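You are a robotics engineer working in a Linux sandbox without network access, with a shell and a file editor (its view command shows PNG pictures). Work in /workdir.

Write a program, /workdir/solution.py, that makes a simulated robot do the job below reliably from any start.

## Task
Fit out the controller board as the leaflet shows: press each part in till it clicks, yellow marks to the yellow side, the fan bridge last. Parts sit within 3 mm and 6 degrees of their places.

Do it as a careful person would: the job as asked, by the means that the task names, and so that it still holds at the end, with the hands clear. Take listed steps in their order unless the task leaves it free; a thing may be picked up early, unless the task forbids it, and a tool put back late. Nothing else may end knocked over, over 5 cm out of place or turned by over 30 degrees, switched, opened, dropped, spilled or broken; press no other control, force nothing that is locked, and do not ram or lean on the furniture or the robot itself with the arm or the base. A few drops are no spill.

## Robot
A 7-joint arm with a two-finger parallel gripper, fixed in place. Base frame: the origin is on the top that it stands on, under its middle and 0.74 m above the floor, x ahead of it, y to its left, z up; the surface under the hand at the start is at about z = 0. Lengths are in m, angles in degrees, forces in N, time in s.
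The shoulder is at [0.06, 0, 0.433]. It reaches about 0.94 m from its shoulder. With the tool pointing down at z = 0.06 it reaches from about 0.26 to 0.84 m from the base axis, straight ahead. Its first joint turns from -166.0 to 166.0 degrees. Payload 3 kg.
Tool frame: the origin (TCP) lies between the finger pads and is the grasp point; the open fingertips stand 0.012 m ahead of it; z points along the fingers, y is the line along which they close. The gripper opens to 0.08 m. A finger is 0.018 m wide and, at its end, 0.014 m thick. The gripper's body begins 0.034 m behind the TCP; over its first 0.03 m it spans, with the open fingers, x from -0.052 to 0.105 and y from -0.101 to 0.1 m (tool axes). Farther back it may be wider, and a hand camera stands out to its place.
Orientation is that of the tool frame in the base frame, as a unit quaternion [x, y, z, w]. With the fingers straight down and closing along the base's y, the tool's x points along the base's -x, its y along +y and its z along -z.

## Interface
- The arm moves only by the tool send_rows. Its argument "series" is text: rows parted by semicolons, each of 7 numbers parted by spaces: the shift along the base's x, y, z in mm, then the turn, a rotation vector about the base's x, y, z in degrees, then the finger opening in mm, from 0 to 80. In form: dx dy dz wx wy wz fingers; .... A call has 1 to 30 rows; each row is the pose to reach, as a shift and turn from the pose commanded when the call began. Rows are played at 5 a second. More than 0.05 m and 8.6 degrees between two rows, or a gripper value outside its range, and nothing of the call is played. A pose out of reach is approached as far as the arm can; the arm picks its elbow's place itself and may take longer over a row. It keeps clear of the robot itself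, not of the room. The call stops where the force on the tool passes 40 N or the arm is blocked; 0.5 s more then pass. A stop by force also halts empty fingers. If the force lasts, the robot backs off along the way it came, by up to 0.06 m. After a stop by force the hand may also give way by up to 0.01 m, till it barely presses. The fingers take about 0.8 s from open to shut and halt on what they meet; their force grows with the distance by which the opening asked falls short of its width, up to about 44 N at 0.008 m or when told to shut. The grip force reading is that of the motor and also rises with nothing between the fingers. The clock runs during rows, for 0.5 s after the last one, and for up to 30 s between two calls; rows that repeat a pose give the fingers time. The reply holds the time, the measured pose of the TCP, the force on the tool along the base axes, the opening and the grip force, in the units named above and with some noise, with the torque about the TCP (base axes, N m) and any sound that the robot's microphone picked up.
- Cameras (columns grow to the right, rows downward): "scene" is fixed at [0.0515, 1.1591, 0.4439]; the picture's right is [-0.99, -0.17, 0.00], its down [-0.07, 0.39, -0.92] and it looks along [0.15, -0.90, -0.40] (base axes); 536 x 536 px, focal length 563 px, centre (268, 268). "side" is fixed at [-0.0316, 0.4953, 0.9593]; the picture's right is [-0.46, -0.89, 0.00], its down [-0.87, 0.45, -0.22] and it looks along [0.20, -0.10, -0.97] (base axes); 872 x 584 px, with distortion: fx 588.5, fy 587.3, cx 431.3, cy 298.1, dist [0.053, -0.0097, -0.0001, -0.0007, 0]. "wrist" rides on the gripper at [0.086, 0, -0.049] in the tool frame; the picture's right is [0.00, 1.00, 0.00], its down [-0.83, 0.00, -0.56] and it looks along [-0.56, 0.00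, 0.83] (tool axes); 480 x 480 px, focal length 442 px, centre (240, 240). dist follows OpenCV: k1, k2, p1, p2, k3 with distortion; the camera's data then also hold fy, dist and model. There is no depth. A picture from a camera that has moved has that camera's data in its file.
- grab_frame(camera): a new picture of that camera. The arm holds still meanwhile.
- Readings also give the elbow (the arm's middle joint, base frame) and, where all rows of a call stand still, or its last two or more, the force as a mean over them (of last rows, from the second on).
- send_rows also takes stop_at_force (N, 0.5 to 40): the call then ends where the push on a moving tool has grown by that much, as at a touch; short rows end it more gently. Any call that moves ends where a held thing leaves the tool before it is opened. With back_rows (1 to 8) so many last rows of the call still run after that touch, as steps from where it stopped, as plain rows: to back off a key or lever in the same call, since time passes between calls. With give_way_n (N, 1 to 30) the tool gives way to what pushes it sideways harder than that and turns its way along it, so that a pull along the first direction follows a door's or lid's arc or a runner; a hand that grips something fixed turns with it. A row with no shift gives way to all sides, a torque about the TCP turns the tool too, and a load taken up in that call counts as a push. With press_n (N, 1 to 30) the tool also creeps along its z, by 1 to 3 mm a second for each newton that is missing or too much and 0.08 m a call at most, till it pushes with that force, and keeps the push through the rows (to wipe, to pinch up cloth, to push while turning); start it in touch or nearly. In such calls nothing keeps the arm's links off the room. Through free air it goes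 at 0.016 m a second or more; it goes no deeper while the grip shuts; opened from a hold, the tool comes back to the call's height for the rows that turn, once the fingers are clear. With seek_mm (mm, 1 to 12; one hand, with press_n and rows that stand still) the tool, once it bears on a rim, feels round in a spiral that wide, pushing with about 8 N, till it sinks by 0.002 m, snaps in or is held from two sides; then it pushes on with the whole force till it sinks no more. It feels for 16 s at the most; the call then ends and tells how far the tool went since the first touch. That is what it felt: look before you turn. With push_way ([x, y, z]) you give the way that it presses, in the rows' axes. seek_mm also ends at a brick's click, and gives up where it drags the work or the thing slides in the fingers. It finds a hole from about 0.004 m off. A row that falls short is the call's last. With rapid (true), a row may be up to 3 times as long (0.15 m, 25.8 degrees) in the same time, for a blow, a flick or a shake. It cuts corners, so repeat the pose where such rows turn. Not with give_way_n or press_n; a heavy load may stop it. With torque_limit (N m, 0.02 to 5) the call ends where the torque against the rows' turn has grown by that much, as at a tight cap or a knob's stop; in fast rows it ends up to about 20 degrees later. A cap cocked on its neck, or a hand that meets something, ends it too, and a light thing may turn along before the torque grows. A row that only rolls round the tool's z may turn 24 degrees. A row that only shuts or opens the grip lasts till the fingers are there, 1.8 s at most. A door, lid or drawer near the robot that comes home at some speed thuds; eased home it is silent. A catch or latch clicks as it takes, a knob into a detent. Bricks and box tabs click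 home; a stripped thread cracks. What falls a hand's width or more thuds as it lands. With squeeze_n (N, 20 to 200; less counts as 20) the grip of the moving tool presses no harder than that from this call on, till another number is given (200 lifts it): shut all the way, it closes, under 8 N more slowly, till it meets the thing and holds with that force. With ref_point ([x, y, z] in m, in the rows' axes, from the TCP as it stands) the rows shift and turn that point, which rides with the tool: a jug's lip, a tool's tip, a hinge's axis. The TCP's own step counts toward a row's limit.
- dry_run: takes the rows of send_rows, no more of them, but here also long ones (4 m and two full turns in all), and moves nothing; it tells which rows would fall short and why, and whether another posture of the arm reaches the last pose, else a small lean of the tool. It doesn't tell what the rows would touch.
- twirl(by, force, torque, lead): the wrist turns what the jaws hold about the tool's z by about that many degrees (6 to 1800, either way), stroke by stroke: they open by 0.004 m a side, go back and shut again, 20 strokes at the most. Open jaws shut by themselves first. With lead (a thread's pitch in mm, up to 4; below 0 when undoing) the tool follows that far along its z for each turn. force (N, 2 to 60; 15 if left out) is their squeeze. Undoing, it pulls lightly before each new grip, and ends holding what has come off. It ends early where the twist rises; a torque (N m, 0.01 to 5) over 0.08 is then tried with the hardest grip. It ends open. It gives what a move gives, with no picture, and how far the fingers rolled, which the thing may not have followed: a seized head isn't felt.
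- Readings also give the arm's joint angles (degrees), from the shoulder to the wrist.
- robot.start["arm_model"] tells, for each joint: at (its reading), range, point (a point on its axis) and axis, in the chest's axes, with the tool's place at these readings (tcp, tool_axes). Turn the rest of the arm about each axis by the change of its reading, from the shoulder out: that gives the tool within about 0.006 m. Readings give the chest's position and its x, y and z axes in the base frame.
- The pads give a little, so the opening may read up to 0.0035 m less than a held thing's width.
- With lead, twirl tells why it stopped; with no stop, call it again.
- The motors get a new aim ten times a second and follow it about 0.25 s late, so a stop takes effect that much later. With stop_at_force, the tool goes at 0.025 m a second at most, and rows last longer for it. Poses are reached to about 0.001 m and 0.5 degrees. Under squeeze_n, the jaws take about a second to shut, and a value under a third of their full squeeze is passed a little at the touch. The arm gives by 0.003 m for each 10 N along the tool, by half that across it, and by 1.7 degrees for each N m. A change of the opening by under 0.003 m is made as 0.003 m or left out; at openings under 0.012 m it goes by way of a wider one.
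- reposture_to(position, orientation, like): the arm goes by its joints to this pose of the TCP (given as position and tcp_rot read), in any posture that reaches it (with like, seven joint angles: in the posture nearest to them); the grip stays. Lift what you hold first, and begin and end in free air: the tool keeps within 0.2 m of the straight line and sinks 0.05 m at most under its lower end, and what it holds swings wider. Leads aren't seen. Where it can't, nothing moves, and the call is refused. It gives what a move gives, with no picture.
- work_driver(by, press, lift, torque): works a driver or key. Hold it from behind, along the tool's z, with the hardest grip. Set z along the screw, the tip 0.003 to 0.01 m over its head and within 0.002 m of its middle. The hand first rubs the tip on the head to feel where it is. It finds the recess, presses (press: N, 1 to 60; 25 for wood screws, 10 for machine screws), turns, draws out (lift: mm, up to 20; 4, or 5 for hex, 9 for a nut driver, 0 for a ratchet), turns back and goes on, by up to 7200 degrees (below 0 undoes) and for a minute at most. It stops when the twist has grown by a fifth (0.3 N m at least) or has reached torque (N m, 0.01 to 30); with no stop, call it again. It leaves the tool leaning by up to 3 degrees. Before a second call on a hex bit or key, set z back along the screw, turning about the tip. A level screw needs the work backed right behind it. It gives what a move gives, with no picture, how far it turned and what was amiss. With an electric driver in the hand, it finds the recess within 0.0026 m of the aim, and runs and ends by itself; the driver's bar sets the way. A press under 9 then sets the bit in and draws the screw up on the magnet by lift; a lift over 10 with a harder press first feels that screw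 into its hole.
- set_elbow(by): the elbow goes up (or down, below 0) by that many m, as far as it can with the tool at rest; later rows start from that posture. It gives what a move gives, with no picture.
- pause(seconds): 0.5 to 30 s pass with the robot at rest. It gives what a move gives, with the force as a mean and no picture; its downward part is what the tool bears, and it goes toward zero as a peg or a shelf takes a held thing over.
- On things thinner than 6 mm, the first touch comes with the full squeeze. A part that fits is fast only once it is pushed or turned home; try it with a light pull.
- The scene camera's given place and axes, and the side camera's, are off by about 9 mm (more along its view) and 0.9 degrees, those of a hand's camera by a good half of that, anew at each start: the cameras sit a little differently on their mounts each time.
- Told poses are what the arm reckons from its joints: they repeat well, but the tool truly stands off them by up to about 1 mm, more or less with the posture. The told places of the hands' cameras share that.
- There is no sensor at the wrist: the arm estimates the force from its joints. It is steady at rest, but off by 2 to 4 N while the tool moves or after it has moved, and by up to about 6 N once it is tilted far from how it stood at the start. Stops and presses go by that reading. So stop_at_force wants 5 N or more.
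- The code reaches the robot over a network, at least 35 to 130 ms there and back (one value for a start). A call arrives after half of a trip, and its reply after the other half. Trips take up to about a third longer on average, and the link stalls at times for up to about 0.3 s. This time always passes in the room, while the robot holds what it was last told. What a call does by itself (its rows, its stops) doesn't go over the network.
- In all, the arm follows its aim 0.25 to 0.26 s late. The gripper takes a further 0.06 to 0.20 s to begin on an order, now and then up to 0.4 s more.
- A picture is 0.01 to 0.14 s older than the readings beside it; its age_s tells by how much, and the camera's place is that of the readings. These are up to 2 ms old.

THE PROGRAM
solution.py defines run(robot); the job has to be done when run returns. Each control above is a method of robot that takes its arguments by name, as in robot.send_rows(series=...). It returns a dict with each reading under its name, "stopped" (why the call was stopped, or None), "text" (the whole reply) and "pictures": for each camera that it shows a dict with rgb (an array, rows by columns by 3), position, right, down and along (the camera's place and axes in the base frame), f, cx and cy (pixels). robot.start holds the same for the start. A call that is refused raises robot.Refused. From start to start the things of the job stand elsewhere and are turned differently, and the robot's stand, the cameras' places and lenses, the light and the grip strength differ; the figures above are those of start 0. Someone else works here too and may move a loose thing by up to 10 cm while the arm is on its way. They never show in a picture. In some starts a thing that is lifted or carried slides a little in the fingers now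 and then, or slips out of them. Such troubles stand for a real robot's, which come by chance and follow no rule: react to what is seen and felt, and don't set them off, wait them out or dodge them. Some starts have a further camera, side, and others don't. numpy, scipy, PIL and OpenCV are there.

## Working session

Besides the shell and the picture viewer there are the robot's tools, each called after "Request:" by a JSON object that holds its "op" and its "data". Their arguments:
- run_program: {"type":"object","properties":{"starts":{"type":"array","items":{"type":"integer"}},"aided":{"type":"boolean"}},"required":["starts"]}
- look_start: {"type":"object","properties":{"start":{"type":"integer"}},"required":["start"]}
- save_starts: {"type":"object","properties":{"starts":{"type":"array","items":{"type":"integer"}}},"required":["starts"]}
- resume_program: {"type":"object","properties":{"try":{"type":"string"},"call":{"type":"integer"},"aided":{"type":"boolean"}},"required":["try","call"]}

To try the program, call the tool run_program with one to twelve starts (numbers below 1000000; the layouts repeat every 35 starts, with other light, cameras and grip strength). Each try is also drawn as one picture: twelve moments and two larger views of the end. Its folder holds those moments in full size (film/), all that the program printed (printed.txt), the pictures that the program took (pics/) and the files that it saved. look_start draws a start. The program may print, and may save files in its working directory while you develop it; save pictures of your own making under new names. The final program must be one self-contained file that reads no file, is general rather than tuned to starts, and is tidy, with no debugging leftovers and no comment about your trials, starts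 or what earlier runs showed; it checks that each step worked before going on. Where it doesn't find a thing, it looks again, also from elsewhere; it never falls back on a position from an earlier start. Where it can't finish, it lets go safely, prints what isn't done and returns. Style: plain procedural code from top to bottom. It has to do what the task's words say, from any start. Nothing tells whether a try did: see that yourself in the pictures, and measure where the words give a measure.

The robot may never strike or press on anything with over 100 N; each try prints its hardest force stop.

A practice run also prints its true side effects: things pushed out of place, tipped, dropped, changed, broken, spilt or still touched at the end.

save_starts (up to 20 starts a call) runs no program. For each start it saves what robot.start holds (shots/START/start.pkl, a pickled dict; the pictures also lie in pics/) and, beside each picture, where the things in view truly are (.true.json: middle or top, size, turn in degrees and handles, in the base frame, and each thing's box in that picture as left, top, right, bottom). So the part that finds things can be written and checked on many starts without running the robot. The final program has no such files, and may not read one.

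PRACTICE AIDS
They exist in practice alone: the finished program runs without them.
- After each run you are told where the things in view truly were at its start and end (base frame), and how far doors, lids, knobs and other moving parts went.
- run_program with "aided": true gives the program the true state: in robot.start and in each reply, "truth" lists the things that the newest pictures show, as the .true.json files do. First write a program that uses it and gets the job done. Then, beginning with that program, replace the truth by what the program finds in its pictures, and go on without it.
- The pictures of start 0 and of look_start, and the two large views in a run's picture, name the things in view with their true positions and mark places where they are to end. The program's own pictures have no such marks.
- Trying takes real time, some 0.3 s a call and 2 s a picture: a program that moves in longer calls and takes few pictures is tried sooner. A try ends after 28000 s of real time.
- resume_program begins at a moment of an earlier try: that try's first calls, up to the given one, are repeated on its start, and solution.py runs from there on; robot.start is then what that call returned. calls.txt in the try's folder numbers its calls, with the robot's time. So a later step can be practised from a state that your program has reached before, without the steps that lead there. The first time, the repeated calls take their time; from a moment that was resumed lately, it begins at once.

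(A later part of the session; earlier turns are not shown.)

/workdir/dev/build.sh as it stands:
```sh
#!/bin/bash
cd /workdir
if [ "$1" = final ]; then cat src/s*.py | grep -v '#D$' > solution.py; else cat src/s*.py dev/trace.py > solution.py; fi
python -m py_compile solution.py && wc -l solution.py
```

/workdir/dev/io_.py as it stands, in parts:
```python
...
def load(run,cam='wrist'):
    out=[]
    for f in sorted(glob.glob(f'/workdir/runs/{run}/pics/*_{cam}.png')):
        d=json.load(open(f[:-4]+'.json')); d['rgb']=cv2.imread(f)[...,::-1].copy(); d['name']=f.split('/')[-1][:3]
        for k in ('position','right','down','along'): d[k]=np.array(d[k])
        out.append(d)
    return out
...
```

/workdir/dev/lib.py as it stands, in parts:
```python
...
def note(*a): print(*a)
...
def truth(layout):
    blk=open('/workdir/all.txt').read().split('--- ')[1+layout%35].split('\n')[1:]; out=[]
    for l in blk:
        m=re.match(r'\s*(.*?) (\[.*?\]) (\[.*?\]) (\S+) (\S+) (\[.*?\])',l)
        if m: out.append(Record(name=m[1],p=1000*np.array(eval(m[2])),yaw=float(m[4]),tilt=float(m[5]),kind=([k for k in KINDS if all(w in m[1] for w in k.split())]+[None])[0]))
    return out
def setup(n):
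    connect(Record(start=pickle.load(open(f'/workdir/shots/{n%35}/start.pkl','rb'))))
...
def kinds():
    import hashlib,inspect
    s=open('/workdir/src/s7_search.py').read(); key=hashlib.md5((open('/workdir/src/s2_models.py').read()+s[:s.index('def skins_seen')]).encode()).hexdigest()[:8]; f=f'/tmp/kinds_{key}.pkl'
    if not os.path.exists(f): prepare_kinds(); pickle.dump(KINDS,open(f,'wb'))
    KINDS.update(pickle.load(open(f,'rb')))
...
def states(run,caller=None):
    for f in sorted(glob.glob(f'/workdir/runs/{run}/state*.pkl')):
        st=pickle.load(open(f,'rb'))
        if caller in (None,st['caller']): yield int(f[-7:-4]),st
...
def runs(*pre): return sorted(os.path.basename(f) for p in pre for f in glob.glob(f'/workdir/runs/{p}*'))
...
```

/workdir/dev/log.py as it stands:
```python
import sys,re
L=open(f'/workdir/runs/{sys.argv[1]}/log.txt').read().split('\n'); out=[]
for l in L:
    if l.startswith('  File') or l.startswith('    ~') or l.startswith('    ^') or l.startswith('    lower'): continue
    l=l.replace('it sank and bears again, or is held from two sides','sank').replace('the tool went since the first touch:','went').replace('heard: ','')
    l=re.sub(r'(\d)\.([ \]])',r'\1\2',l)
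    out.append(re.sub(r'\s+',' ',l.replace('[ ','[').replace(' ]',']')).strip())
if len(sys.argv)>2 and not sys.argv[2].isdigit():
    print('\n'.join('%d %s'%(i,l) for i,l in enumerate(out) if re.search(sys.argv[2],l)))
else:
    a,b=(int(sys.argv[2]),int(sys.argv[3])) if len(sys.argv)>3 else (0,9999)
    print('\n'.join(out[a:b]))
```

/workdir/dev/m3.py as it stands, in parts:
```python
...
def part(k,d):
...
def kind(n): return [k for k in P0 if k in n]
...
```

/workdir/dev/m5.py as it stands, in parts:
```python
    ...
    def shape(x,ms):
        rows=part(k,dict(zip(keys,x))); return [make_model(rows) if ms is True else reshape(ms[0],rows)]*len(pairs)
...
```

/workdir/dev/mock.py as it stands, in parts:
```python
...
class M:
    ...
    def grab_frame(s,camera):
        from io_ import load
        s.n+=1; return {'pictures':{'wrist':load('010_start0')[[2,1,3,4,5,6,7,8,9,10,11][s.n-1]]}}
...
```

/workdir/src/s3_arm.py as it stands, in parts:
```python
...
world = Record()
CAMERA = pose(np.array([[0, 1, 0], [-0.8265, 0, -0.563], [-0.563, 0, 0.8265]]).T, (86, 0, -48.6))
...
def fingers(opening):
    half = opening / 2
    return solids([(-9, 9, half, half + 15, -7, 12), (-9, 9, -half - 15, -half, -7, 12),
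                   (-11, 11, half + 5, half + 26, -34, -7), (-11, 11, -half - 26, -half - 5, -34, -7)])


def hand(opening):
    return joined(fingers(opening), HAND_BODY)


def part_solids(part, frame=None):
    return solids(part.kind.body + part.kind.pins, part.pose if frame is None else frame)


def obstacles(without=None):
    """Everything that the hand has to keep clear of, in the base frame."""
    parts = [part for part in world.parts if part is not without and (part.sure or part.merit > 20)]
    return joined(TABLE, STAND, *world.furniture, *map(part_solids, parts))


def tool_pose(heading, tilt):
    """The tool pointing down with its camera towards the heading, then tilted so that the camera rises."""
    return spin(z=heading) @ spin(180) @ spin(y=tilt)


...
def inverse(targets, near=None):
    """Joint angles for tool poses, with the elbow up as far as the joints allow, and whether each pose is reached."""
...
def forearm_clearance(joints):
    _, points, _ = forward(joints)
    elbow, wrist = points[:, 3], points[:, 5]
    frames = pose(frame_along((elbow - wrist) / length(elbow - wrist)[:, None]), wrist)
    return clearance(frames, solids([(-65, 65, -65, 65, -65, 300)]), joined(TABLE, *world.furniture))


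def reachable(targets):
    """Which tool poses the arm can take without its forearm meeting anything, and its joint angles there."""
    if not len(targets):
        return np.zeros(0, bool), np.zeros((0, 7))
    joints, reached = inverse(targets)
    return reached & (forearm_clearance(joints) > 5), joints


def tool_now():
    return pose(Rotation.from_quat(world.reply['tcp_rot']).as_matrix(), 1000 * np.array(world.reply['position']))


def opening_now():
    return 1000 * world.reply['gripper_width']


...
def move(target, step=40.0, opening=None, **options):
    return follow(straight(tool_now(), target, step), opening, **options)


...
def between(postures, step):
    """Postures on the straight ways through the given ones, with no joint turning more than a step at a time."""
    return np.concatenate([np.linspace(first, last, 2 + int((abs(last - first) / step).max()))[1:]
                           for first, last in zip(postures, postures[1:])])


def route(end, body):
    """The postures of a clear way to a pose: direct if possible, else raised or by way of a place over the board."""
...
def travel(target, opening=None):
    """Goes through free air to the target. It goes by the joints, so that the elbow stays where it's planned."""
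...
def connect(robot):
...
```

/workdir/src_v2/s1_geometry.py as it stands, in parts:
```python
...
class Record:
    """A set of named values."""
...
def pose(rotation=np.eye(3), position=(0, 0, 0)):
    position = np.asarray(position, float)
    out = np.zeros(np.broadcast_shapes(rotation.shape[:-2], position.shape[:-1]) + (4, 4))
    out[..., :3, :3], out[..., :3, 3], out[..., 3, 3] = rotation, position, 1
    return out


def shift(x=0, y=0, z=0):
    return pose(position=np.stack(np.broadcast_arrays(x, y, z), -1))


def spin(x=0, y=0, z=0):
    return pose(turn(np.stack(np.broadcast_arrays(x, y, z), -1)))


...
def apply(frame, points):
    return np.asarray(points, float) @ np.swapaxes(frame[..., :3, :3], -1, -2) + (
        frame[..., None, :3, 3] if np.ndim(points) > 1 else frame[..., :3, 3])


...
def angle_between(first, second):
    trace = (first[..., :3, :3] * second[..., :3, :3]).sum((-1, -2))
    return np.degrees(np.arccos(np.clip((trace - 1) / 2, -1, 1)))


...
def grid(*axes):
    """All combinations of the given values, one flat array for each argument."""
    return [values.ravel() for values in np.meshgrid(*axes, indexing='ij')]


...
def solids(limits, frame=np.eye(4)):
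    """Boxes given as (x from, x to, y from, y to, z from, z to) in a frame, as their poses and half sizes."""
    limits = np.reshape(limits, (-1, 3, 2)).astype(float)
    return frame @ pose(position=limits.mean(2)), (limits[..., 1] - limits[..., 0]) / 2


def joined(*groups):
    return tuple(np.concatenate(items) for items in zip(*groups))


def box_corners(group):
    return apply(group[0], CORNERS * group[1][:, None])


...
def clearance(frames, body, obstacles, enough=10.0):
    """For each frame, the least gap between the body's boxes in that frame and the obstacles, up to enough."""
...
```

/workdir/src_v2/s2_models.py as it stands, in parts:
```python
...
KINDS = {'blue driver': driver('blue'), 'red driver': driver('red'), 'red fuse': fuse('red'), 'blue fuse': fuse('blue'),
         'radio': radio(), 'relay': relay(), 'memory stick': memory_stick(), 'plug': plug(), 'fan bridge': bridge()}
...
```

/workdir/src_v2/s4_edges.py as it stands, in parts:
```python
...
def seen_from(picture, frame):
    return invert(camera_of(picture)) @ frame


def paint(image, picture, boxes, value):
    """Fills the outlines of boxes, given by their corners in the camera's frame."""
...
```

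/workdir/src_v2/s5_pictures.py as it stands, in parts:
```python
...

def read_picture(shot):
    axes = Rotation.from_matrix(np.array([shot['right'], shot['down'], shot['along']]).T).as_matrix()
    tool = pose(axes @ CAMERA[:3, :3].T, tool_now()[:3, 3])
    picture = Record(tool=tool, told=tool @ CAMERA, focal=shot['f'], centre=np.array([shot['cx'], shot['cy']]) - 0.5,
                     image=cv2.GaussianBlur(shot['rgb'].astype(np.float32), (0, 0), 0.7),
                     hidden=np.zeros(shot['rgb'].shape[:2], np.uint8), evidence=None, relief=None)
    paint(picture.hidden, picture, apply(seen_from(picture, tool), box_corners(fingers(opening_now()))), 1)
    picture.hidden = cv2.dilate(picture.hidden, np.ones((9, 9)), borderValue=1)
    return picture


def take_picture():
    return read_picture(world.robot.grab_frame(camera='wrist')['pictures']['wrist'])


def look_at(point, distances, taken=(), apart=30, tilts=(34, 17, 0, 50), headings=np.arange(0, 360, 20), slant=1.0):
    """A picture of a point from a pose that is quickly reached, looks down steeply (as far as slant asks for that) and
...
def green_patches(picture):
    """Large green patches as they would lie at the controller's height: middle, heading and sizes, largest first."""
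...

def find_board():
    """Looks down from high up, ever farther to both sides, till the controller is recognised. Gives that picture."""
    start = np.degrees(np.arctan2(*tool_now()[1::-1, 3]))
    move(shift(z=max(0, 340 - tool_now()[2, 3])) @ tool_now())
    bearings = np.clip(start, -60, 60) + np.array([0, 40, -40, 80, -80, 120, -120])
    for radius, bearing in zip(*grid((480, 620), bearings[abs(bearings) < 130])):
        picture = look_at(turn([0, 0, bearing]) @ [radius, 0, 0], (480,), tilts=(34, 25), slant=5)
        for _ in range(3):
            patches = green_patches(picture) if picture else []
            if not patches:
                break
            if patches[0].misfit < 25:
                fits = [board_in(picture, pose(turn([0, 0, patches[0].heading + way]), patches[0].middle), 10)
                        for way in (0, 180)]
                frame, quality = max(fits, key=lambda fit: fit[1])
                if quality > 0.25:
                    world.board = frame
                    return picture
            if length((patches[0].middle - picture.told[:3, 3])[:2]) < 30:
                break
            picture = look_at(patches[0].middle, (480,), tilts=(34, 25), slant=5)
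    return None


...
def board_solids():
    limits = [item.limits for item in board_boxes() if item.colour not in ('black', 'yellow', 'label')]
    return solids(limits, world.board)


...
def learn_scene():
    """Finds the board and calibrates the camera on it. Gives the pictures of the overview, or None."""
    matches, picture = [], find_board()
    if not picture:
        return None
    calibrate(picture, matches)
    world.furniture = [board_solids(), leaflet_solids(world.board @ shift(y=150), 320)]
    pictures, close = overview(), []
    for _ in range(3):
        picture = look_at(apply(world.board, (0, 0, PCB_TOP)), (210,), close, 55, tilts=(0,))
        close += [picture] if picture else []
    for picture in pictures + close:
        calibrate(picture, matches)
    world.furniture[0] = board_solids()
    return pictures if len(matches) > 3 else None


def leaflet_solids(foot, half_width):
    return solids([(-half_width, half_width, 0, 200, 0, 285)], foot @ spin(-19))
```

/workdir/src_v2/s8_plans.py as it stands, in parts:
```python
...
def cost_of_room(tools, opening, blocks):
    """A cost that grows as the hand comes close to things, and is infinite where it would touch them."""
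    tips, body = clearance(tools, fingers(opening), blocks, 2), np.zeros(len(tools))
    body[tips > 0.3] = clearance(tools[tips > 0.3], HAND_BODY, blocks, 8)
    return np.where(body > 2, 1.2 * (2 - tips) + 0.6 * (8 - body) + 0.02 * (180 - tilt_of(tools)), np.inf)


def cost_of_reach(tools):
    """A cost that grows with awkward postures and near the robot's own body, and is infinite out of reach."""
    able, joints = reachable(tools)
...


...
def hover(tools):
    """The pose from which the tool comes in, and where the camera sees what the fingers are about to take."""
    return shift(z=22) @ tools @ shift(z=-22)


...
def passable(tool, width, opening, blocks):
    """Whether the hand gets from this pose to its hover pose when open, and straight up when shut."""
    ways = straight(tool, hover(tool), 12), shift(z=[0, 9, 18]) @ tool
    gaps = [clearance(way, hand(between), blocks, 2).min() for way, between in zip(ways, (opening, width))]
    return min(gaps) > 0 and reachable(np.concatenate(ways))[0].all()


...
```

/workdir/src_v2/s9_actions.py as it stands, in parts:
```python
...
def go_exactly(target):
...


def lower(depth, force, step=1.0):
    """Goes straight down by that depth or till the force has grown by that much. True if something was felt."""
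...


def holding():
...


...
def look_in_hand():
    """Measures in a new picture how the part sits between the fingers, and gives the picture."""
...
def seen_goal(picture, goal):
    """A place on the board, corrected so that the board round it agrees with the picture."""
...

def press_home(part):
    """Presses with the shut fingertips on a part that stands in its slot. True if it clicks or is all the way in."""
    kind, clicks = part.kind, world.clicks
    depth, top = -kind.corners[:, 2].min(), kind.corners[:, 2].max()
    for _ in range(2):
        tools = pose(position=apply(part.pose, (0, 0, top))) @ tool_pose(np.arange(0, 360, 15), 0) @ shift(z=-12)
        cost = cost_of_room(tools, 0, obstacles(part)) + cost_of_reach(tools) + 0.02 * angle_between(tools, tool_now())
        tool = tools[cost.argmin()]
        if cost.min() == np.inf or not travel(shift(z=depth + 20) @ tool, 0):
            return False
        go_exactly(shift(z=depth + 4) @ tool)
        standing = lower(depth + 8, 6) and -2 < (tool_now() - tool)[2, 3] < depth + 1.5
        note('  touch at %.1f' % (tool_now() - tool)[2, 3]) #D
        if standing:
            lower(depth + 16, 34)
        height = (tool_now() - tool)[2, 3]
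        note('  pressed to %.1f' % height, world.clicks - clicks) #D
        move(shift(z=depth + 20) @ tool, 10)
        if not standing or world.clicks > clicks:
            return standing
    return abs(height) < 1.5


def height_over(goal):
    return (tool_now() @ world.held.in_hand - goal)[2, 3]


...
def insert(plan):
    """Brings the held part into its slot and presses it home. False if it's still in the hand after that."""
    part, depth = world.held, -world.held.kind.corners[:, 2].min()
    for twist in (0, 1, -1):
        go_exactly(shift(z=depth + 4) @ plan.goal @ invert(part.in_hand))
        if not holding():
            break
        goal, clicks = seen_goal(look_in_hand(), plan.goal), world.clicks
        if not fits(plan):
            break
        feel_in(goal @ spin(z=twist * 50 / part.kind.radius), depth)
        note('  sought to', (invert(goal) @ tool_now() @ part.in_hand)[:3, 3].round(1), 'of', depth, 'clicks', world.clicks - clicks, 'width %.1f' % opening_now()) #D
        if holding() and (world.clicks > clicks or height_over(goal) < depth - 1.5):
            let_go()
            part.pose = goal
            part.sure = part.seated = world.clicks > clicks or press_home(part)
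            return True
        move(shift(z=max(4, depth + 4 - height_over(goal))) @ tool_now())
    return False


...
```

```bash
cd /workdir; python - <<'E'
p='src/s8_plans.py'; s=open(p).read()
s=s.replace("gaps = [clearance(way, hand(between), blocks, 2).min() for way, between in zip(ways, (opening, width))]","gaps = [clearance(way, hand(apart), blocks, 2).min() for way, apart in zip(ways, (opening, width))]")
open(p,'w').write(s)
p='src/s3_arm.py'; s=open(p).read()
s=s.replace("solids([(-65, 65, -65, 65, -65, 300)])","solids([(-65, 65, -65, 65, -65, 450)])")
open(p,'w').write(s)
p='src/s5_pictures.py'; s=open(p).read()
a=s.index('def read_picture'); b=s.index('def take_picture')
s=s[:a]+'''def plain_picture(shot):
    axes = Rotation.from_matrix(np.array([shot['right'], shot['down'], shot['along']]).T).as_matrix()
    return Record(told=pose(axes, 1000 * np.array(shot['position'])), focal=shot['f'],
                  centre=np.array([shot['cx'], shot['cy']]) - 0.5, hidden=np.zeros(shot['rgb'].shape[:2], np.uint8),
                  image=cv2.GaussianBlur(shot['rgb'].astype(np.float32), (0, 0), 0.7), evidence=None, relief=None)


def read_picture(shot):
    """A picture of the hand's camera, with the tool's pose, and with the fingers and the border marked as hidden."""
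    picture = plain_picture(shot)
    picture.tool = pose(picture.told[:3, :3] @ CAMERA[:3, :3].T, tool_now()[:3, 3])
    picture.told = picture.tool @ CAMERA
    paint(picture.hidden, picture, apply(seen_from(picture, picture.tool), box_corners(fingers(opening_now()))), 1)
    picture.hidden = cv2.dilate(picture.hidden, np.ones((9, 9)), borderValue=1)
    return picture


'''+s[b:]
a=s.index('def find_board'); b=s.index("        for _ in range(3):\n            patches")
s=s[:a]+'''def find_board():
    """Looks down from high up, first where the scene camera shows green and then ever farther to both sides, till the
    controller is recognised. Gives that picture."""
    scene = plain_picture(world.robot.grab_frame(camera='scene')['pictures']['scene'])
    bearings = np.degrees(np.arctan2(*tool_now()[1::-1, 3])) + np.array([0, 35, -35, 70, -70])
    radius, bearing = grid((480, 620), bearings[abs(bearings) < 110])
    move(shift(z=max(0, 340 - tool_now()[2, 3])) @ tool_now())
    for point in [patch.middle for patch in green_patches(scene)[:1]] + list((spin(z=bearing) @ shift(radius))[:, :3, 3]):
        picture = look_at(point, (480,), tilts=(34, 25), slant=5)
'''+s[b:]
s=s.replace("    world.furniture = [board_solids(), leaflet_solids(world.board @ shift(y=150), 320)]\n",
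"    unseen_room = solids([(620, 2000, 50, 2000, 0, 2000)], world.board)\n    world.furniture = [board_solids(), leaflet_solids(world.board @ shift(y=150), 320), unseen_room]\n")
open(p,'w').write(s)
p='src/s9_actions.py'; s=open(p).read()
a=s.index('def press_home'); b=s.index('def height_over')
s=s[:a]+'''def press_on(part, spot):
    """Presses with the shut fingertips on a spot of a part that is in its slot. Gives how far the spot then stands
    above its seated height: infinite if the part isn't felt there, and None if the hand can't get there."""
    depth = -part.kind.corners[:, 2].min()
    tools = pose(position=apply(part.pose, spot)) @ tool_pose(np.arange(0, 360, 15), 0) @ shift(z=-12)
    cost = cost_of_room(tools, 0, obstacles(part)) + cost_of_reach(tools) + 0.02 * angle_between(tools, tool_now())
    tool, height = tools[cost.argmin()], np.inf
    if cost.min() == np.inf or not travel(shift(z=depth + 20) @ tool, 0):
        note('! no press') #D
        return None
    go_exactly(shift(z=depth + 3) @ tool)
    if lower(depth + 7, 6, 1.5) and -2 < (tool_now() - tool)[2, 3] < depth + 1.5:
        note('  touch at %.1f' % (tool_now() - tool)[2, 3]) #D
        lower(depth + 16, 34, 1.5)
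        height = (tool_now() - tool)[2, 3]
    note('  pressed to %.1f' % (tool_now() - tool)[2, 3], 'clicks', world.clicks) #D
    move(shift(z=depth + 20) @ tool, 15)
    return height


def press_home(part):
    """Presses a part home. True if it has clicked and is down, or if it's all the way down after two presses."""
    top = part.kind.corners[:, 2].max()
    for attempt in range(2):
        heights = [press_on(part, spot) for spot in ([(-85, 0, 13), (85, 0, 13)] if part.kind.radius > 50 else [(0, 0, top)])]
        highest = max(2 if height is None else height for height in heights)
        if highest == np.inf or highest < 2.5 and world.clicks > 0:
            break
    return highest < (2.5 if world.clicks > 0 else 1.5)


'''+s[b:]
s=s.replace('''        goal, clicks = seen_goal(look_in_hand(), plan.goal), world.clicks
''','''        goal, world.clicks = seen_goal(look_in_hand(), plan.goal), 0
''')
s=s.replace("'clicks', world.clicks - clicks, 'width","'clicks', world.clicks, 'width")
s=s.replace("if holding() and (world.clicks > clicks or height_over(goal) < depth - 1.5):","if holding() and (world.clicks > 0 or height_over(goal) < depth - 1.5):")
s=s.replace("part.sure = part.seated = world.clicks > clicks or press_home(part)","part.sure = part.seated = press_home(part)")
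open(p,'w').write(s)
E
cat > dev/t22.py <<'E'
from lib import *
import json
for d in sorted(glob.glob('/workdir/shots/*'),key=lambda d:int(d.split('/')[-1])):
    n=int(d.split('/')[-1]); s=pickle.load(open(d+'/start.pkl','rb')); connect(Record(start=s))
    P=green_patches(plain_picture(s['pictures']['scene']))
    t=[t for t in truth(n) if 'controller board' in t.name]
    print(n,len(P),(P[0].middle-t[0].p)[:2].round() if P and t else '-',end=' | ')
E
cd dev; OMP_NUM_THREADS=1 python t22.py
```

```text
0 3 [ 19. -28.] | 1 3 [ 7. 11.] | 2 3 [ 9. 10.] | 3 3 [ -5. -22.] | 4 3 - | 5 3 [-0.  1.] | 6 3 [-46.  20.] | 7 3 [33. -0.] | 8 3 [ 8. 10.] | 9 3 [ 2. 33.] | 10 4 [ 2. -7.] | 11 4 - | 12 3 - | 13 3 [27.  4.] | 14 4 [-18.  -8.] | 15 3 [ 22. -23.] | 16 4 - | 17 3 [  3. -35.] | 18 3 [-20. -19.] | 19 3 [ 26. -20.] | 20 2 [ -3. -18.] | 21 3 [-28.  -3.] | 22 3 [5. 7.] | 23 3 [  0. -11.] | 24 4 [-19. -27.] | 25 3 [37. 26.] | 26 4 - | 27 3 [-31.  -2.] | 28 4 [-45.   3.] | 29 3 [-59.   7.] | 30 3 [ -0. -31.] | 31 3 [ -4. -38.] | 32 3 - | 33 3 [ 17. -30.] | 34 3 [ -7. -98.] | 
```

```bash
cd /workdir/dev; cat > t23.py <<'E'
from lib import *
import collections
kinds()
for run in runs(*sys.argv[1:]):
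    S=list(states(run)); C=collections.Counter(); t0=time.time(); T=0; bad=[]
    for (i,a),(k,b) in list(zip(S,S[1:]))[3::2]:
        setup(int(run.split('start')[1])); st=dict(b); parts=st.pop('parts'); vars(world).update(st); world.parts=[Record(**{**p,'kind':KINDS[p['kind']]}) for p in parts]
        world.held=([p for p in world.parts if p.held]+[None])[0]
        world.furniture=list(world.furniture)+[solids([(620, 2000, 50, 2000, 0, 2000)], world.board)]
        end=tool_now(); o=opening_now()
        if b['caller']=='look_in_hand': end=shift(z=8)@end
        world.reply=dict(a['reply']); start=tool_now()
        if a['caller']=='look_in_hand' and not world.held: start=hover(start); world.reply['position']=start[:3,3]/1000
        world.reply['joint angles']=inverse(start[None])[0][0]
        body=hand(o)
        if world.held: body=joined(body,part_solids(world.held,world.held.in_hand))
        P=route(end,body)
        C[None if P is None else len(P)-1]+=1
        if P is None: bad.append((i,a['caller'],b['caller'],bool(reachable(end[None])[0][0])))
        else:
            st=between(P,np.array([70]*6+[200])); T+=0.75*len(st)+abs(np.diff(P,axis=0)).max(1).sum()/43
    print(run,dict(C),'sim %.1f'%(T/sum(C.values())),'cpu %.2f'%((time.time()-t0)/sum(C.values())),bad)
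E
OMP_NUM_THREADS=1 OPENBLAS_NUM_THREADS=1 python t23.py 027_start32 027_start6 027_start4 027_start11 | cut -c1-700
```

```text
027_start11 {1: 45, 3: 25, 2: 36} sim 3.6 cpu 0.08 []
027_start32 {1: 41, 2: 48, 3: 13, None: 1} sim 3.2 cpu 0.10 [(175, 'look_at', 'still_there', False)]
027_start4 {1: 40, 2: 41, 3: 18} sim 3.6 cpu 0.07 []
027_start6 {1: 31, 2: 29, 3: 14} sim 3.4 cpu 0.06 []
```

```bash
cd /workdir; dev/build.sh
```

```text
1827 solution.py
```

Request:
{"op": "run_program", "data": {"starts": [32,6,10,12], "aided": true}}

```text
start 32: the program ran to its end; ended at 1598 s after 1021 calls; force stops 0; side effects: none; picture: runs/033_start32/film.png
truly, at the start (base frame, m): blue stepper driver middle [0.091, 0.558, 0.019], turned -7.0 degrees; blue stepper driver middle [0.237, 0.799, 0.019], turned 113.0 degrees; blue stepper driver middle [0.096, 0.747, 0.019], turned 52.0 degrees; red stepper driver middle [0.099, 0.67, 0.019], turned 65.0 degrees; red blade fuse middle [0.331, 0.593, 0.003], turned -178.0 degrees; blue blade fuse middle [0.208, 0.699, 0.015], turned -55.0 degrees; grey relay middle [0.315, 0.369, 0.018], turned 119.0 degrees; silver radio module middle [0.271, 0.265, 0.02], turned -80.0 degrees; green terminal plug middle [0.231, 0.267, 0.019], turned 132.0 degrees; green terminal plug middle [0.23, 0.332, 0.019], turned -61.0 degrees; purple memory stick middle [0.165, 0.258, 0.031], turned -90.0 degrees; orange fan bridge middle [0.284, 0.705, 0.03], turned -90.0 degrees
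truly, at the end (base frame, m): blue stepper driver middle [0.222, 0.541, 0.04], turned -90.0 degrees; blue stepper driver middle [0.222, 0.501, 0.04], turned -90.0 degrees; blue stepper driver middle [0.222, 0.581, 0.04], turned -90.0 degrees; red stepper driver middle [0.222, 0.461, 0.04], turned -90.0 degrees; red blade fuse middle [0.182, 0.592, 0.038], turned 91.0 degrees; blue blade fuse middle [0.182, 0.549, 0.038], turned -89.0 degrees; grey relay middle [0.18, 0.503, 0.043], turned 91.0 degrees; silver radio module middle [0.18, 0.453, 0.037], turned -90.0 degrees; green terminal plug middle [0.144, 0.545, 0.038], turned -89.0 degrees; green terminal plug middle [0.144, 0.589, 0.038], turned -89.0 degrees; purple memory stick middle [0.142, 0.469, 0.044], turned -90.0 degrees; orange fan bridge middle [0.222, 0.521, 0.054], turned 90.0 degrees; controller board middle [0.19, 0.521, 0.029], turned -90.0 degrees; controller kit board middle [0.2, 0.52, 0.011], turned -90.0 degrees; leaflet middle [0.494, 0.547, 0.133], turned -95.0 degrees
All parts are fitted.

start 6: the program ran to its end; ended at 1650 s after 1011 calls; force stops 0; side effects: none; picture: runs/033_start6/film.png
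truly, at the start (base frame, m): blue stepper driver middle [0.72, 0.009, 0.019], turned -62.0 degrees; blue stepper driver middle [0.476, 0.031, 0.008], turned 167.0 degrees; blue stepper driver middle [0.702, -0.058, 0.019], turned 169.0 degrees; red stepper driver middle [0.858, -0.003, 0.008], turned 148.0 degrees; red blade fuse middle [0.725, -0.095, 0.025], turned -180.0 degrees; blue blade fuse middle [0.699, -0.117, 0.015], turned 179.0 degrees; grey relay middle [0.365, -0.095, 0.03], turned -180.0 degrees; silver radio module middle [0.32, -0.147, 0.02], turned -125.0 degrees; green terminal plug middle [0.255, -0.127, 0.019], turned 114.0 degrees; green terminal plug middle [0.272, -0.038, 0.019], turned 146.0 degrees; purple memory stick middle [0.258, -0.065, 0.031], turned -180.0 degrees; orange fan bridge middle [0.705, -0.184, 0.03], turned 180.0 degrees; controller board middle [0.52, -0.09, 0.029], turned -180.0 degrees
truly, at the end (base frame, m): blue stepper driver middle [0.541, -0.122, 0.04], turned 180.0 degrees; blue stepper driver middle [0.581, -0.122, 0.04], turned 180.0 degrees; blue stepper driver middle [0.501, -0.122, 0.04], turned 180.0 degrees; red stepper driver middle [0.461, -0.122, 0.04], turned 180.0 degrees; red blade fuse middle [0.591, -0.082, 0.038], turned -1.0 degrees; blue blade fuse middle [0.549, -0.082, 0.038], turned -180.0 degrees; grey relay middle [0.503, -0.08, 0.043], turned -180.0 degrees; silver radio module middle [0.453, -0.08, 0.037], turned -180.0 degrees; green terminal plug middle [0.334, -0.136, 0.023], turned 60.0 degrees; green terminal plug middle [0.589, -0.044, 0.038], turned 180.0 degrees; purple memory stick middle [0.469, -0.042, 0.044], turned -180.0 degrees; orange fan bridge middle [0.521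, -0.122, 0.054], turned -180.0 degrees; controller board middle [0.521, -0.09, 0.029], turned -180.0 degrees; controller kit board middle [0.52, -0.1, 0.011], turned 180.0 degrees; leaflet middle [0.464, -0.372, 0.133], turned 169.0 degrees
FAILED plug
All parts are fitted.

start 10: the program ran to its end; ended at 1227 s after 769 calls; force stops 0; side effects: none; picture: runs/033_start10/film.png
truly, at the start (base frame, m): blue stepper driver middle [0.45, 0.412, 0.008], turned -48.0 degrees; blue stepper driver middle [0.577, 0.506, 0.019], turned -110.0 degrees; blue stepper driver middle [0.545, 0.476, 0.019], turned -95.0 degrees; red stepper driver middle [0.347, 0.337, 0.008], turned -96.0 degrees; red blade fuse middle [0.579, 0.18, 0.003], turned 173.0 degrees; blue blade fuse middle [0.618, 0.343, 0.015], turned -146.0 degrees; grey relay middle [0.309, 0.144, 0.02], turned -100.0 degrees; silver radio module middle [0.376, 0.045, 0.02], turned -160.0 degrees; green terminal plug middle [0.306, -0.015, 0.019], turned -81.0 degrees; green terminal plug middle [0.317, 0.037, 0.019], turned 155.0 degrees; purple memory stick middle [0.228, 0.066, 0.031], turned -135.0 degrees; orange fan bridge middle [0.629, 0.298, 0.03], turned -135.0 degrees; controller board middle [0.431, 0.233, 0.029], turned -135.0 degrees; controller kit board middle [0.438, 0.226, 0.011], turned -135.0 degrees
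truly, at the end (base frame, m): blue stepper driver middle [0.497, 0.254, 0.04], turned -135.0 degrees; blue stepper driver middle [0.469, 0.225, 0.04], turned -135.0 degrees; blue stepper driver middle [0.441, 0.197, 0.04], turned -135.0 degrees; red stepper driver middle [0.413, 0.169, 0.04], turned -135.0 degrees; red blade fuse middle [0.476, 0.289, 0.038], turned -135.0 degrees; blue blade fuse middle [0.447, 0.259, 0.038], turned -135.0 degrees; grey relay middle [0.412, 0.228, 0.043], turned -135.0 degrees; silver radio module middle [0.377, 0.193, 0.037], turned -135.0 degrees; green terminal plug middle [0.448, 0.315, 0.038], turned -135.0 degrees; green terminal plug middle [0.417, 0.284, 0.038], turned -135.0 degrees; purple memory stick middle [0.362, 0.231, 0.044], turned -135.0 degrees; orange fan bridge middle [0.455, 0.211, 0.054], turned 45.0 degrees; controller board middle [0.432, 0.234, 0.029], turned -135.0 degrees; controller kit board middle [0.439, 0.226, 0.011], turned -135.0 degrees; leaflet middle [0.606, -0.01, 0.133], turned -141.0 degrees; blue cloth middle [0.763, 0.531, 0.023], its own corners [[0.725, 0.602, 0.001], [0.651, 0.517, 0.007], [0.841, 0.5, 0.001], [0.795, 0.585, 0.018]], 21% lying open
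All parts are fitted.

start 12: the program ran to its end; ended at 1949 s after 1209 calls; force stops 0; side effects: none; picture: runs/033_start12/film.png
truly, at the start (base frame, m): blue stepper driver middle [0.63, 0.443, 0.019], turned 56.0 degrees; blue stepper driver middle [0.449, 0.497, 0.007], turned 36.0 degrees; blue stepper driver middle [0.621, 0.551, 0.011], turned 129.0 degrees; red stepper driver middle [0.474, 0.513, 0.011], turned -106.0 degrees; red blade fuse middle [0.512, 0.198, 0.003], turned 165.0 degrees; blue blade fuse middle [0.552, 0.269, 0.015], turned -95.0 degrees; grey relay middle [0.265, 0.186, 0.02], turned 132.0 degrees; silver radio module middle [0.347, 0.093, 0.02], turned -44.0 degrees; green terminal plug middle [0.28, 0.075, 0.019], turned -165.0 degrees; green terminal plug middle [0.374, 0.13, 0.019], turned 54.0 degrees; purple memory stick middle [0.228, 0.136, 0.031], turned -135.0 degrees; orange fan bridge middle [0.629, 0.368, 0.03], turned -135.0 degrees
truly, at the end (base frame, m): blue stepper driver middle [0.497, 0.324, 0.04], turned -135.0 degrees; blue stepper driver middle [0.441, 0.268, 0.04], turned -135.0 degrees; blue stepper driver middle [0.469, 0.296, 0.04], turned -135.0 degrees; red stepper driver middle [0.412, 0.24, 0.04], turned -135.0 degrees; red blade fuse middle [0.476, 0.36, 0.038], turned -134.0 degrees; blue blade fuse middle [0.447, 0.33, 0.038], turned 45.0 degrees; grey relay middle [0.413, 0.299, 0.043], turned 45.0 degrees; silver radio module middle [0.377, 0.264, 0.037], turned -135.0 degrees; green terminal plug middle [0.417, 0.354, 0.038], turned -135.0 degrees; green terminal plug middle [0.448, 0.385, 0.038], turned -135.0 degrees; purple memory stick middle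 [0.362, 0.302, 0.044], turned -135.0 degrees; orange fan bridge middle [0.455, 0.282, 0.054], turned -135.0 degrees; controller board middle [0.432, 0.305, 0.029], turned -135.0 degrees; controller kit board middle [0.439, 0.297, 0.011], turned -135.0 degrees; leaflet middle [0.698, 0.151, 0.133], turned -131.0 degrees
All parts are fitted.
```

```bash
cd /workdir; python dev/odd.py 033 | cut -c1-200; tail -qn1 runs/033*/log.txt
```

```text
== 033_start10
    0 ! posture [15 -3 0 128 28 78 43] [29 -3 -14 128 28 77 44] [p-1 t0]
 bdr:l bdr:u bdr:S bdr:u bdr:S bdr:u 
    62 ! posture [ 49 50 -9 113 28 -15 -184] [ 50 50 -13 114 15 -15 -170] [p33 t25]
 bdr:S rdr:u rdr:S rfu:l 
    97 ! posture [ 42 42 -15 132 21 -12 -163] [ 44 42 -21 132 -0 -12 -143] [p47 t42]
    99 ! posture [ 26 52 11 111 -33 -15 -176] [ 24 51 14 113 -20 -14 -189] [p48 t42]
 rfu:S bfu:S ra:S 
    136 ! posture [ 8 27 0 163 -0 -10 -102] [ 5 27 6 163 16 -10 -115] [p57 t54]
    147 ! refused it found no way there; nothing moved [p59 t57]
 re:l re:u re:S mst:S pl:l pl:u pl:S 
    202 sought to [0.1 -0.1 4.1] of 6.8 clicks 0 width 12.3
 pl:u pl:S 
    220 sought to [-0.3 -0.4 3.2] of 6.8 clicks 0 width 12.3
 fbr:S
== 033_start12
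    13 ! posture [ 60 52 -18 111 19 -11 -166] [ 61 52 -22 111 1 -12 -149] [p10 t0]
 bdr:u bdr:S bdr:l bdr:l bdr:u 
    47 ! refused it found no way there; nothing moved [p26 t20]
    48 ! replan stand w10 o0 c4.0 pick +57 place -41 at (174.2 46.6 19.1) tilt 7 [p26 t20]
    49 ! refused it found no way there; nothing moved [p26 t20]
    50 ! replan stand w10 o0 c4.0 pick +57 place -41 at (174.3 46.5 19.1) tilt 7 [p26 t20]
    51 ! refused it found no way there; nothing moved [p26 t20]
    52 ! replan back [p26 t20]
 bdr:u 
    59 ! refused it found no way there; nothing moved [p29 t25]
    60 ! replan stand w10 o0 c3.3 pick +60 place -38 at (174.0 34.6 19.1) tilt 7 [p29 t25]
    61 ! refused it found no way there; nothing moved [p29 t25]
    62 ! replan stand w10 o0 c3.3 pick +60 place -38 at (173.6 46.4 19.1) tilt 7 [p29 t25]
    63 ! refused it found no way there; nothing moved [p29 t25]
    64 ! replan back [p29 t25]
 bdr:u 
    70 ! refused it found no way there; nothing moved [p32 t28]
    71 ! replan stand w11 o0 c5.8 pick -33 place +58 at (186.3 47.2 20.0) tilt 14 [p32 t28]
    72 ! refused it found no way there; nothing moved [p32 t28]
    73 ! replan stand w11 o0 c6.6 pick -33 place +58 at (210.6 47.0 20.0) tilt 14 [p32 t28]
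    74 ! refused it found no way there; nothing moved [p32 t28]
    75 ! replan back [p32 t28]
 bdr:u 
    81 ! refused it found no way there; nothing moved [p35 t31]
    82 ! replan stand w10 o0 c4.4 pick +57 place -41 at (150.2 46.6 19.1) tilt 7 [p35 t31]
    83 ! refused it found no way there; nothing moved [p35 t31]
    84 ! replan stand w10 o0 c4.4 pick +57 place -41 at (150.3 46.5 19.1) tilt 7 [p35 t31]
    85 ! refused it found no way there; nothing moved [p35 t31]
    86 ! replan back [p35 t31]
 bdr:u 
    92 ! refused it found no way there; nothing moved [p38 t34]
    93 ! replan stand w11 o0 c6.8 pick -33 place +58 at (210.9 46.9 20.0) tilt 14 [p38 t34]
    94 ! refused it found no way there; nothing moved [p38 t34]
    95 ! replan stand w11 o0 c7.4 pick -33 place +58 at (258.6 95.0 20.0) tilt 14 [p38 t34]
    96 ! refused it found no way there; nothing moved [p38 t34]
    97 ! replan back [p38 t34]
 bdr:u 
    103 ! refused it found no way there; nothing moved [p41 t37]
    104 ! replan stand w10 o0 c4.7 pick +57 place -41 at (150.0 34.6 19.1) tilt 7 [p41 t37]
    105 ! refused it found no way there; nothing moved [p41 t37]
    106 ! replan stand w10 o0 c5.0 pick +57 place -41 at (197.8 46.6 19.1) tilt 7 [p41 t37]
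    107 ! refused it found no way there; nothing moved [p41 t37]
    108 ! replan back [p41 t37]
 bdr:u 
    114 ! refused it found no way there; nothing moved [p44 t40]
    115 ! replan stand w10 o0 c5.0 pick -39 place +59 at (222.4 46.4 19.1) tilt 7 [p44 t40]
    116 ! refused it found no way there; nothing moved [p44 t40]
    117 ! replan stand w10 o0 c5.4 pick -39 place +59 at (258.4 94.4 19.1) tilt 7 [p44 t40]
    118 ! refused it found no way there; nothing moved [p44 t40]
    119 ! replan back [p44 t40]
 bdr:u 
    125 ! refused it found no way there; nothing moved [p47 t43]
    126 ! replan stand w10 o0 c5.8 pick -39 place +59 at (-257.7 45.5 19.1) tilt 7 [p47 t43]
 bdr:S 
    143 ! posture [44 26 -11 162 15 -11 60] [41 27 -4 161 34 -11 44] [p57 t53]
    146 ! posture [40 17 -4 169 42 -11 35] [45 17 -11 171 30 -10 45] [p60 t57]
 bdr:l 
    153 grip 19.8 of 27.7 
 bdr:u bdr:S rdr:l rdr:u rdr:S rfu:l 
    197 grip 12.4 of 19.3 
 rfu:S 
    203 ! refused it found no way there; nothing moved [p88 t89]
    204 ! replan back [p88 t89]
 rfu:S 
    220 sought to [0.1 1.1 0.9] of 6.6 clicks 0 width 18.0
 bfu:l bfu:S 
    233 ! refused it found no way there; nothing moved [p96 t100]
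    234 ! replan back [p96 t100]
 bfu:S ra:S re:u re:S mst:S pl:u 
    298 ! refused it found no way there; nothing moved [p113 t123]
    299 ! replan stand w20 o0 c4.9 pick -27 place +61 at (186.0 70.1 18.9) tilt 2 [p113 t123]
    300 ! refused it found no way there; nothing moved [p113 t123]
    301 ! replan stand w20 o0 c4.9 pick -27 place +61 at (186.1 94.1 18.9) tilt 2 [p113 t123]
    302 ! refused it found no way there; nothing moved [p113 t123]
    303 ! replan back [p113 t123]
 pl:u 
    309 ! refused it found no way there; nothing moved [p116 t126]
    310 ! replan stand w20 o0 c4.9 pick -27 place +59 at (210.1 94.2 19.0) tilt 4 [p116 t126]
    311 ! refused it found no way there; nothing moved [p116 t126]
    312 ! replan stand w20 o0 c4.7 pick -27 place +59 at (198.1 82.2 19.0) tilt 4 [p116 t126]
    313 ! refused it found no way there; nothing moved [p116 t126]
    314 ! replan back [p116 t126]
 pl:u 
    320 ! refused it found no way there; nothing moved [p119 t129]
    321 ! replan stand w20 o0 c4.8 pick -27 place +59 at (174.1 58.2 19.0) tilt 4 [p119 t129]
    322 ! refused it found no way there; nothing moved [p119 t129]
    323 ! replan stand w20 o0 c4.7 pick -27 place +59 at (198.1 58.2 19.0) tilt 4 [p119 t129]
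    324 ! refused it found no way there; nothing moved [p119 t129]
    325 ! replan back [p119 t129]
 pl:u 
    331 ! refused it found no way there; nothing moved [p122 t132]
    332 ! replan stand w20 o0 c5.9 pick -27 place +59 at (210.1 70.2 19.0) tilt 4 [p122 t132]
    333 ! refused it found no way there; nothing moved [p122 t132]
    334 ! replan stand w20 o0 c5.4 pick -27 place +59 at (198.1 82.2 19.0) tilt 4 [p122 t132]
    335 ! refused it found no way there; nothing moved [p122 t132]
    336 ! replan back [p122 t132]
 pl:u 
    342 ! no route [p125 t135]
    343 ! replan stand w20 o0 c5.0 pick -30 place +58 at (174.1 82.1 18.9) tilt 2 [p125 t135]
    344 ! refused it found no way there; nothing moved [p125 t135]
    345 ! replan stand w20 o0 c5.8 pick -30 place +56 at (222.1 70.2 19.0) tilt 4 [p125 t135]
    346 ! refused it found no way there; nothing moved [p125 t135]
    347 ! replan back [p125 t135]
    349 ! refused it found no way there; nothing moved [p126 t135]
 pl:u 
    354 ! refused it found no way there; nothing moved [p128 t138]
    355 ! replan stand w20 o0 c5.7 pick -27 place +59 at (222.0 70.3 19.0) tilt 4 [p128 t138]
    356 ! no route [p128 t138]
    357 ! replan stand w20 o0 c6.1 pick -27 place +61 at (234.1 94.1 18.9) tilt 2 [p128 t138]
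    358 ! refused it found no way there; nothing moved [p128 t138]
    359 ! replan back [p128 t138]
 pl:u 
    365 ! refused it found no way there; nothing moved [p131 t141]
    366 ! replan stand w20 o0 c3.9 pick -30 place +56 at (186.1 70.2 19.0) tilt 4 [p131 t141]
    367 ! refused it found no way there; nothing moved [p131 t141]
    368 ! replan stand w20 o0 c5.6 pick -30 place +56 at (246.0 94.3 19.0) tilt 4 [p131 t141]
    369 ! refused it found no way there; nothing moved [p131 t141]
    370 ! replan back [p131 t141]
 pl:u pl:S pl:u pl:S 
    397 ! posture [23 27 0 164 -0 -11 -97] [26 27 -7 163 -19 -11 -82] [p143 t154]
 fbr:S 
    411 > thing left the tool [-1 1 1]
    412 ! posture [ 36 27 0 138 0 15 -100] [33 48 0 104 -0 28 31] [p146 t158]
    413 ! dropped [p146 t158]
 fbr:S
== 033_start32
 bdr:u bdr:S 
    31 ! look around [p19 t9]
 bdr:u bdr:S 
    50 sought to [0.3 0.8 4.4] of 6.0 clicks 0 width 13.3
    54 pressed to 2.9 clicks 0
 bdr:l 
    64 ! posture [101 26 -10 159 11 -11 42] [99 26 -4 158 29 -10 26] [p34 t21]
 bdr:u 
    67 check [0.2, -3.2, -0.0, 0.0] [p36 t23]
 bdr:u 
    70 ! refused it found no way there; nothing moved [p38 t26]
    71 ! posture [101 27 -10 160 11 -11 41] [98 27 -4 158 27 -11 28] [p39 t26]
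 bdr:u 
    74 check [-0.7, -3.0, -0.1, 0.0] [p41 t28]
    75 ! posture [69 27 8 159 -10 -12 -34] [72 27 0 158 -30 -12 -18] [p42 t29]
 bdr:u bdr:S rdr:l rdr:u 
    101 check [0.3, -3.4, -0.1, 1.0] [p55 t43]
 rdr:u 
    106 > thing left the tool [-0 -0 2]
    107 ! posture [ 57 22 0 143 82 37 -155] [ 65 27 0 135 56 41 -134] [p58 t47]
    108 ! dropped [p58 t47]
    109 ! refused it found no way there; nothing moved [p58 t47]
    110 ! look around [p60 t47]
 rdr:u 
    123 ! refused it found no way there; nothing moved [p66 t50]
    124 ! replan stand w14 o0 c13.6 pick -30 place +61 at (138.0 -87.2 20.0) tilt 14 [p66 t50]
    125 ! refused it found no way there; nothing moved [p66 t50]
    126 ! replan stand w14 o0 c13.8 pick -30 place +61 at (149.7 -87.2 20.0) tilt 14 [p66 t50]
    127 ! refused it found no way there; nothing moved [p66 t50]
    128 ! replan back [p66 t50]
 rdr:u rdr:S rfu:l rfu:S bfu:l 
    174 grip 17.9 of 27.0 
 bfu:l bfu:S ra:S 
    201 ! posture [51 27 -0 160 0 -7 41] [50 27 4 160 12 -7 31] [p93 t80]
 re:l re:u re:S mst:S pl:l pl:u 
    254 check [0.1, 4.0, 0.2, 0.0] [p116 t105]
 pl:u 
    259 ! refused it found no way there; nothing moved [p119 t109]
    260 ! replan stand w20 o0 c1.0 pick -39 place +51 at (246.0 82.0 18.8) tilt 0 [p119 t109]
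    261 ! refused it found no way there; nothing moved [p119 t109]
    262 ! replan stand w20 o0 c1.2 pick -39 place +51 at (210.0 82.0 18.8) tilt 0 [p119 t109]
    263 ! refused it found no way there; nothing moved [p119 t109]
    264 ! replan back [p119 t109]
 pl:u 
    270 ! refused it found no way there; nothing moved [p122 t112]
    271 ! replan stand w20 o0 c1.2 pick -39 place +51 at (258.0 94.0 18.8) tilt 0 [p122 t112]
    272 ! refused it found no way there; nothing moved [p122 t112]
    273 ! replan stand w20 o0 c1.1 pick -39 place +51 at (246.0 94.0 18.8) tilt 0 [p122 t112]
    274 ! refused it found no way there; nothing moved [p122 t112]
    275 ! replan back [p122 t112]
 pl:u 
    281 ! refused it found no way there; nothing moved [p125 t115]
    282 ! replan stand w20 o0 c1.2 pick -39 place +51 at (234.0 94.0 18.8) tilt 0 [p125 t115]
    283 ! refused it found no way there; nothing moved [p125 t115]
    284 ! replan stand w20 o0 c1.6 pick -39 place +49 at (257.9 94.0 18.9) tilt 2 [p125 t115]
 pl:S 
    289 ! posture [50 28 0 159 0 -7 -54] [50 28 -3 159 -12 -7 -44] [p128 t118]
 pl:u 
    304 ! no route [p133 t124]
    305 ! replan stand w20 o0 c2.8 pick -33 place +53 at (270.1 58.2 19.0) tilt 4 [p133 t124]
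 pl:S 
    310 ! posture [53 27 -0 164 0 -11 69] [51 27 6 164 16 -11 56] [p136 t127]
 fbr:S 
    323 check [0.7, 3.6, 0.4, 0.0] [p141 t132]
 fbr:S
== 033_start6
 bdr:u bdr:S 
    32 ! look around [p19 t9]
 bdr:u bdr:S bdr:u bdr:S rdr:u rdr:S rfu:S bfu:l bfu:S 
    129 sought to [0.1 -4.6 -2] of 6.6 clicks 0 width 17.7
    133 pressed to 4.5 clicks 0
 ra:S 
    141 grip 23.8 of 19.6 
    142 ! no grip [-0.4 0.4 -0.8] [p58 t52]
 ra:S 
    155 ! look around [p64 t57]
 re:S 
    159 ! posture [-18 26 0 163 -0 -9 -108] [-13 27 -11 162 -29 -10 -84] [p69 t59]
    162 ! posture [-15 25 -7 163 -18 -9 -94] [-14 26 -11 162 -30 -9 -83] [p70 t60]
 mst:S 
    179 sought to [-1.1 -0.1 -0.5] of 8.0 clicks 0 width 8.0
    183 pressed to 2.4 clicks 0
 pl:u 
    191 ! refused it found no way there; nothing moved [p76 t70]
    192 ! replan stand w20 o0 c3.2 pick +57 place -29 at (173.8 46.2 19.0) tilt 4 [p76 t70]
    193 ! refused it found no way there; nothing moved [p76 t70]
    194 ! replan stand w20 o0 c3.2 pick +57 place -29 at (161.8 46.1 19.0) tilt 4 [p76 t70]
    195 ! refused it found no way there; nothing moved [p76 t70]
    196 ! replan back [p76 t70]
 pl:u pl:S pl:u pl:u 
    224 ! posture [-1 29 0 162 -0 -11 89] [-4 29 10 161 28 -11 67] [p90 t85]
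 pl:u 
    231 ! posture [-24 28 0 160 -0 -8 -84] [-22 28 -5 159 -15 -8 -72] [p94 t89]
    236 ! refused it found no way there; nothing moved [p97 t91]
 pl:S 
    241 ! no route [p99 t94]
    242 ! replan stand w20 o0 c0.5 pick -24 place -24 at (150.0 46.0 18.8) tilt 0 [p99 t94]
    245 ! refused it found no way there; nothing moved [p101 t95]
 pl:S 
    250 ! no route [p103 t98]
    251 ! replan stand w20 o0 c0.7 pick +30 place +30 at (174.0 46.0 18.8) tilt 0 [p103 t98]
 pl:S 
    258 ! no route [p107 t102]
    259 ! replan stand w20 o0 c0.5 pick -24 place -24 at (174.0 46.0 18.8) tilt 0 [p107 t102]
    262 ! refused it found no way there; nothing moved [p109 t103]
 pl:S 
    267 ! no route [p111 t106]
    268 ! replan stand w20 o0 c0.7 pick +30 place +30 at (174.0 58.0 18.8) tilt 0 [p111 t106]
 pl:S 
    275 ! no route [p115 t110]
    276 ! replan stand w12 o0 c0.4 pick -18 place -18 at (174.0 58.0 18.8) tilt 0 [p115 t110]
    279 ! refused it found no way there; nothing moved [p117 t111]
 pl:S 
    284 ! no route [p119 t114]
    285 ! replan stand w20 o0 c0.5 pick -21 place -21 at (174.0 58.0 18.8) tilt 0 [p119 t114]
    288 ! refused it found no way there; nothing moved [p121 t115]
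 pl:S 
    293 ! no route [p123 t118]
    294 ! replan stand w20 o0 c0.6 pick +30 place +30 at (174.0 58.0 18.8) tilt 0 [p123 t118]
 pl:S 
    301 ! no route [p127 t122]
    302 ! replan stand w20 o0 c0.7 pick +30 place +30 at (162.0 58.0 18.8) tilt 0 [p127 t122]
 pl:S 
    309 ! no route [p131 t126]
    310 ! replan stand w20 o0 c0.5 pick -21 place -21 at (162.0 58.0 18.8) tilt 0 [p131 t126]
    313 ! refused it found no way there; nothing moved [p133 t127]
 pl:S 
    318 ! no route [p135 t130]
    319 ! replan stand w20 o0 c0.5 pick -21 place -21 at (150.0 58.0 18.8) tilt 0 [p135 t130]
    322 ! refused it found no way there; nothing moved [p137 t131]
 pl:S 
    327 ! no route [p139 t134]
    328 ! replan stand w20 o0 c1.6 pick -33 place -33 at (186.0 46.0 18.8) tilt 0 [p139 t134]
    332 ! FAILED plug [p142 t137]
 fbr:S
cpu 162 
cpu 311 
cpu 288 
cpu 261 
```

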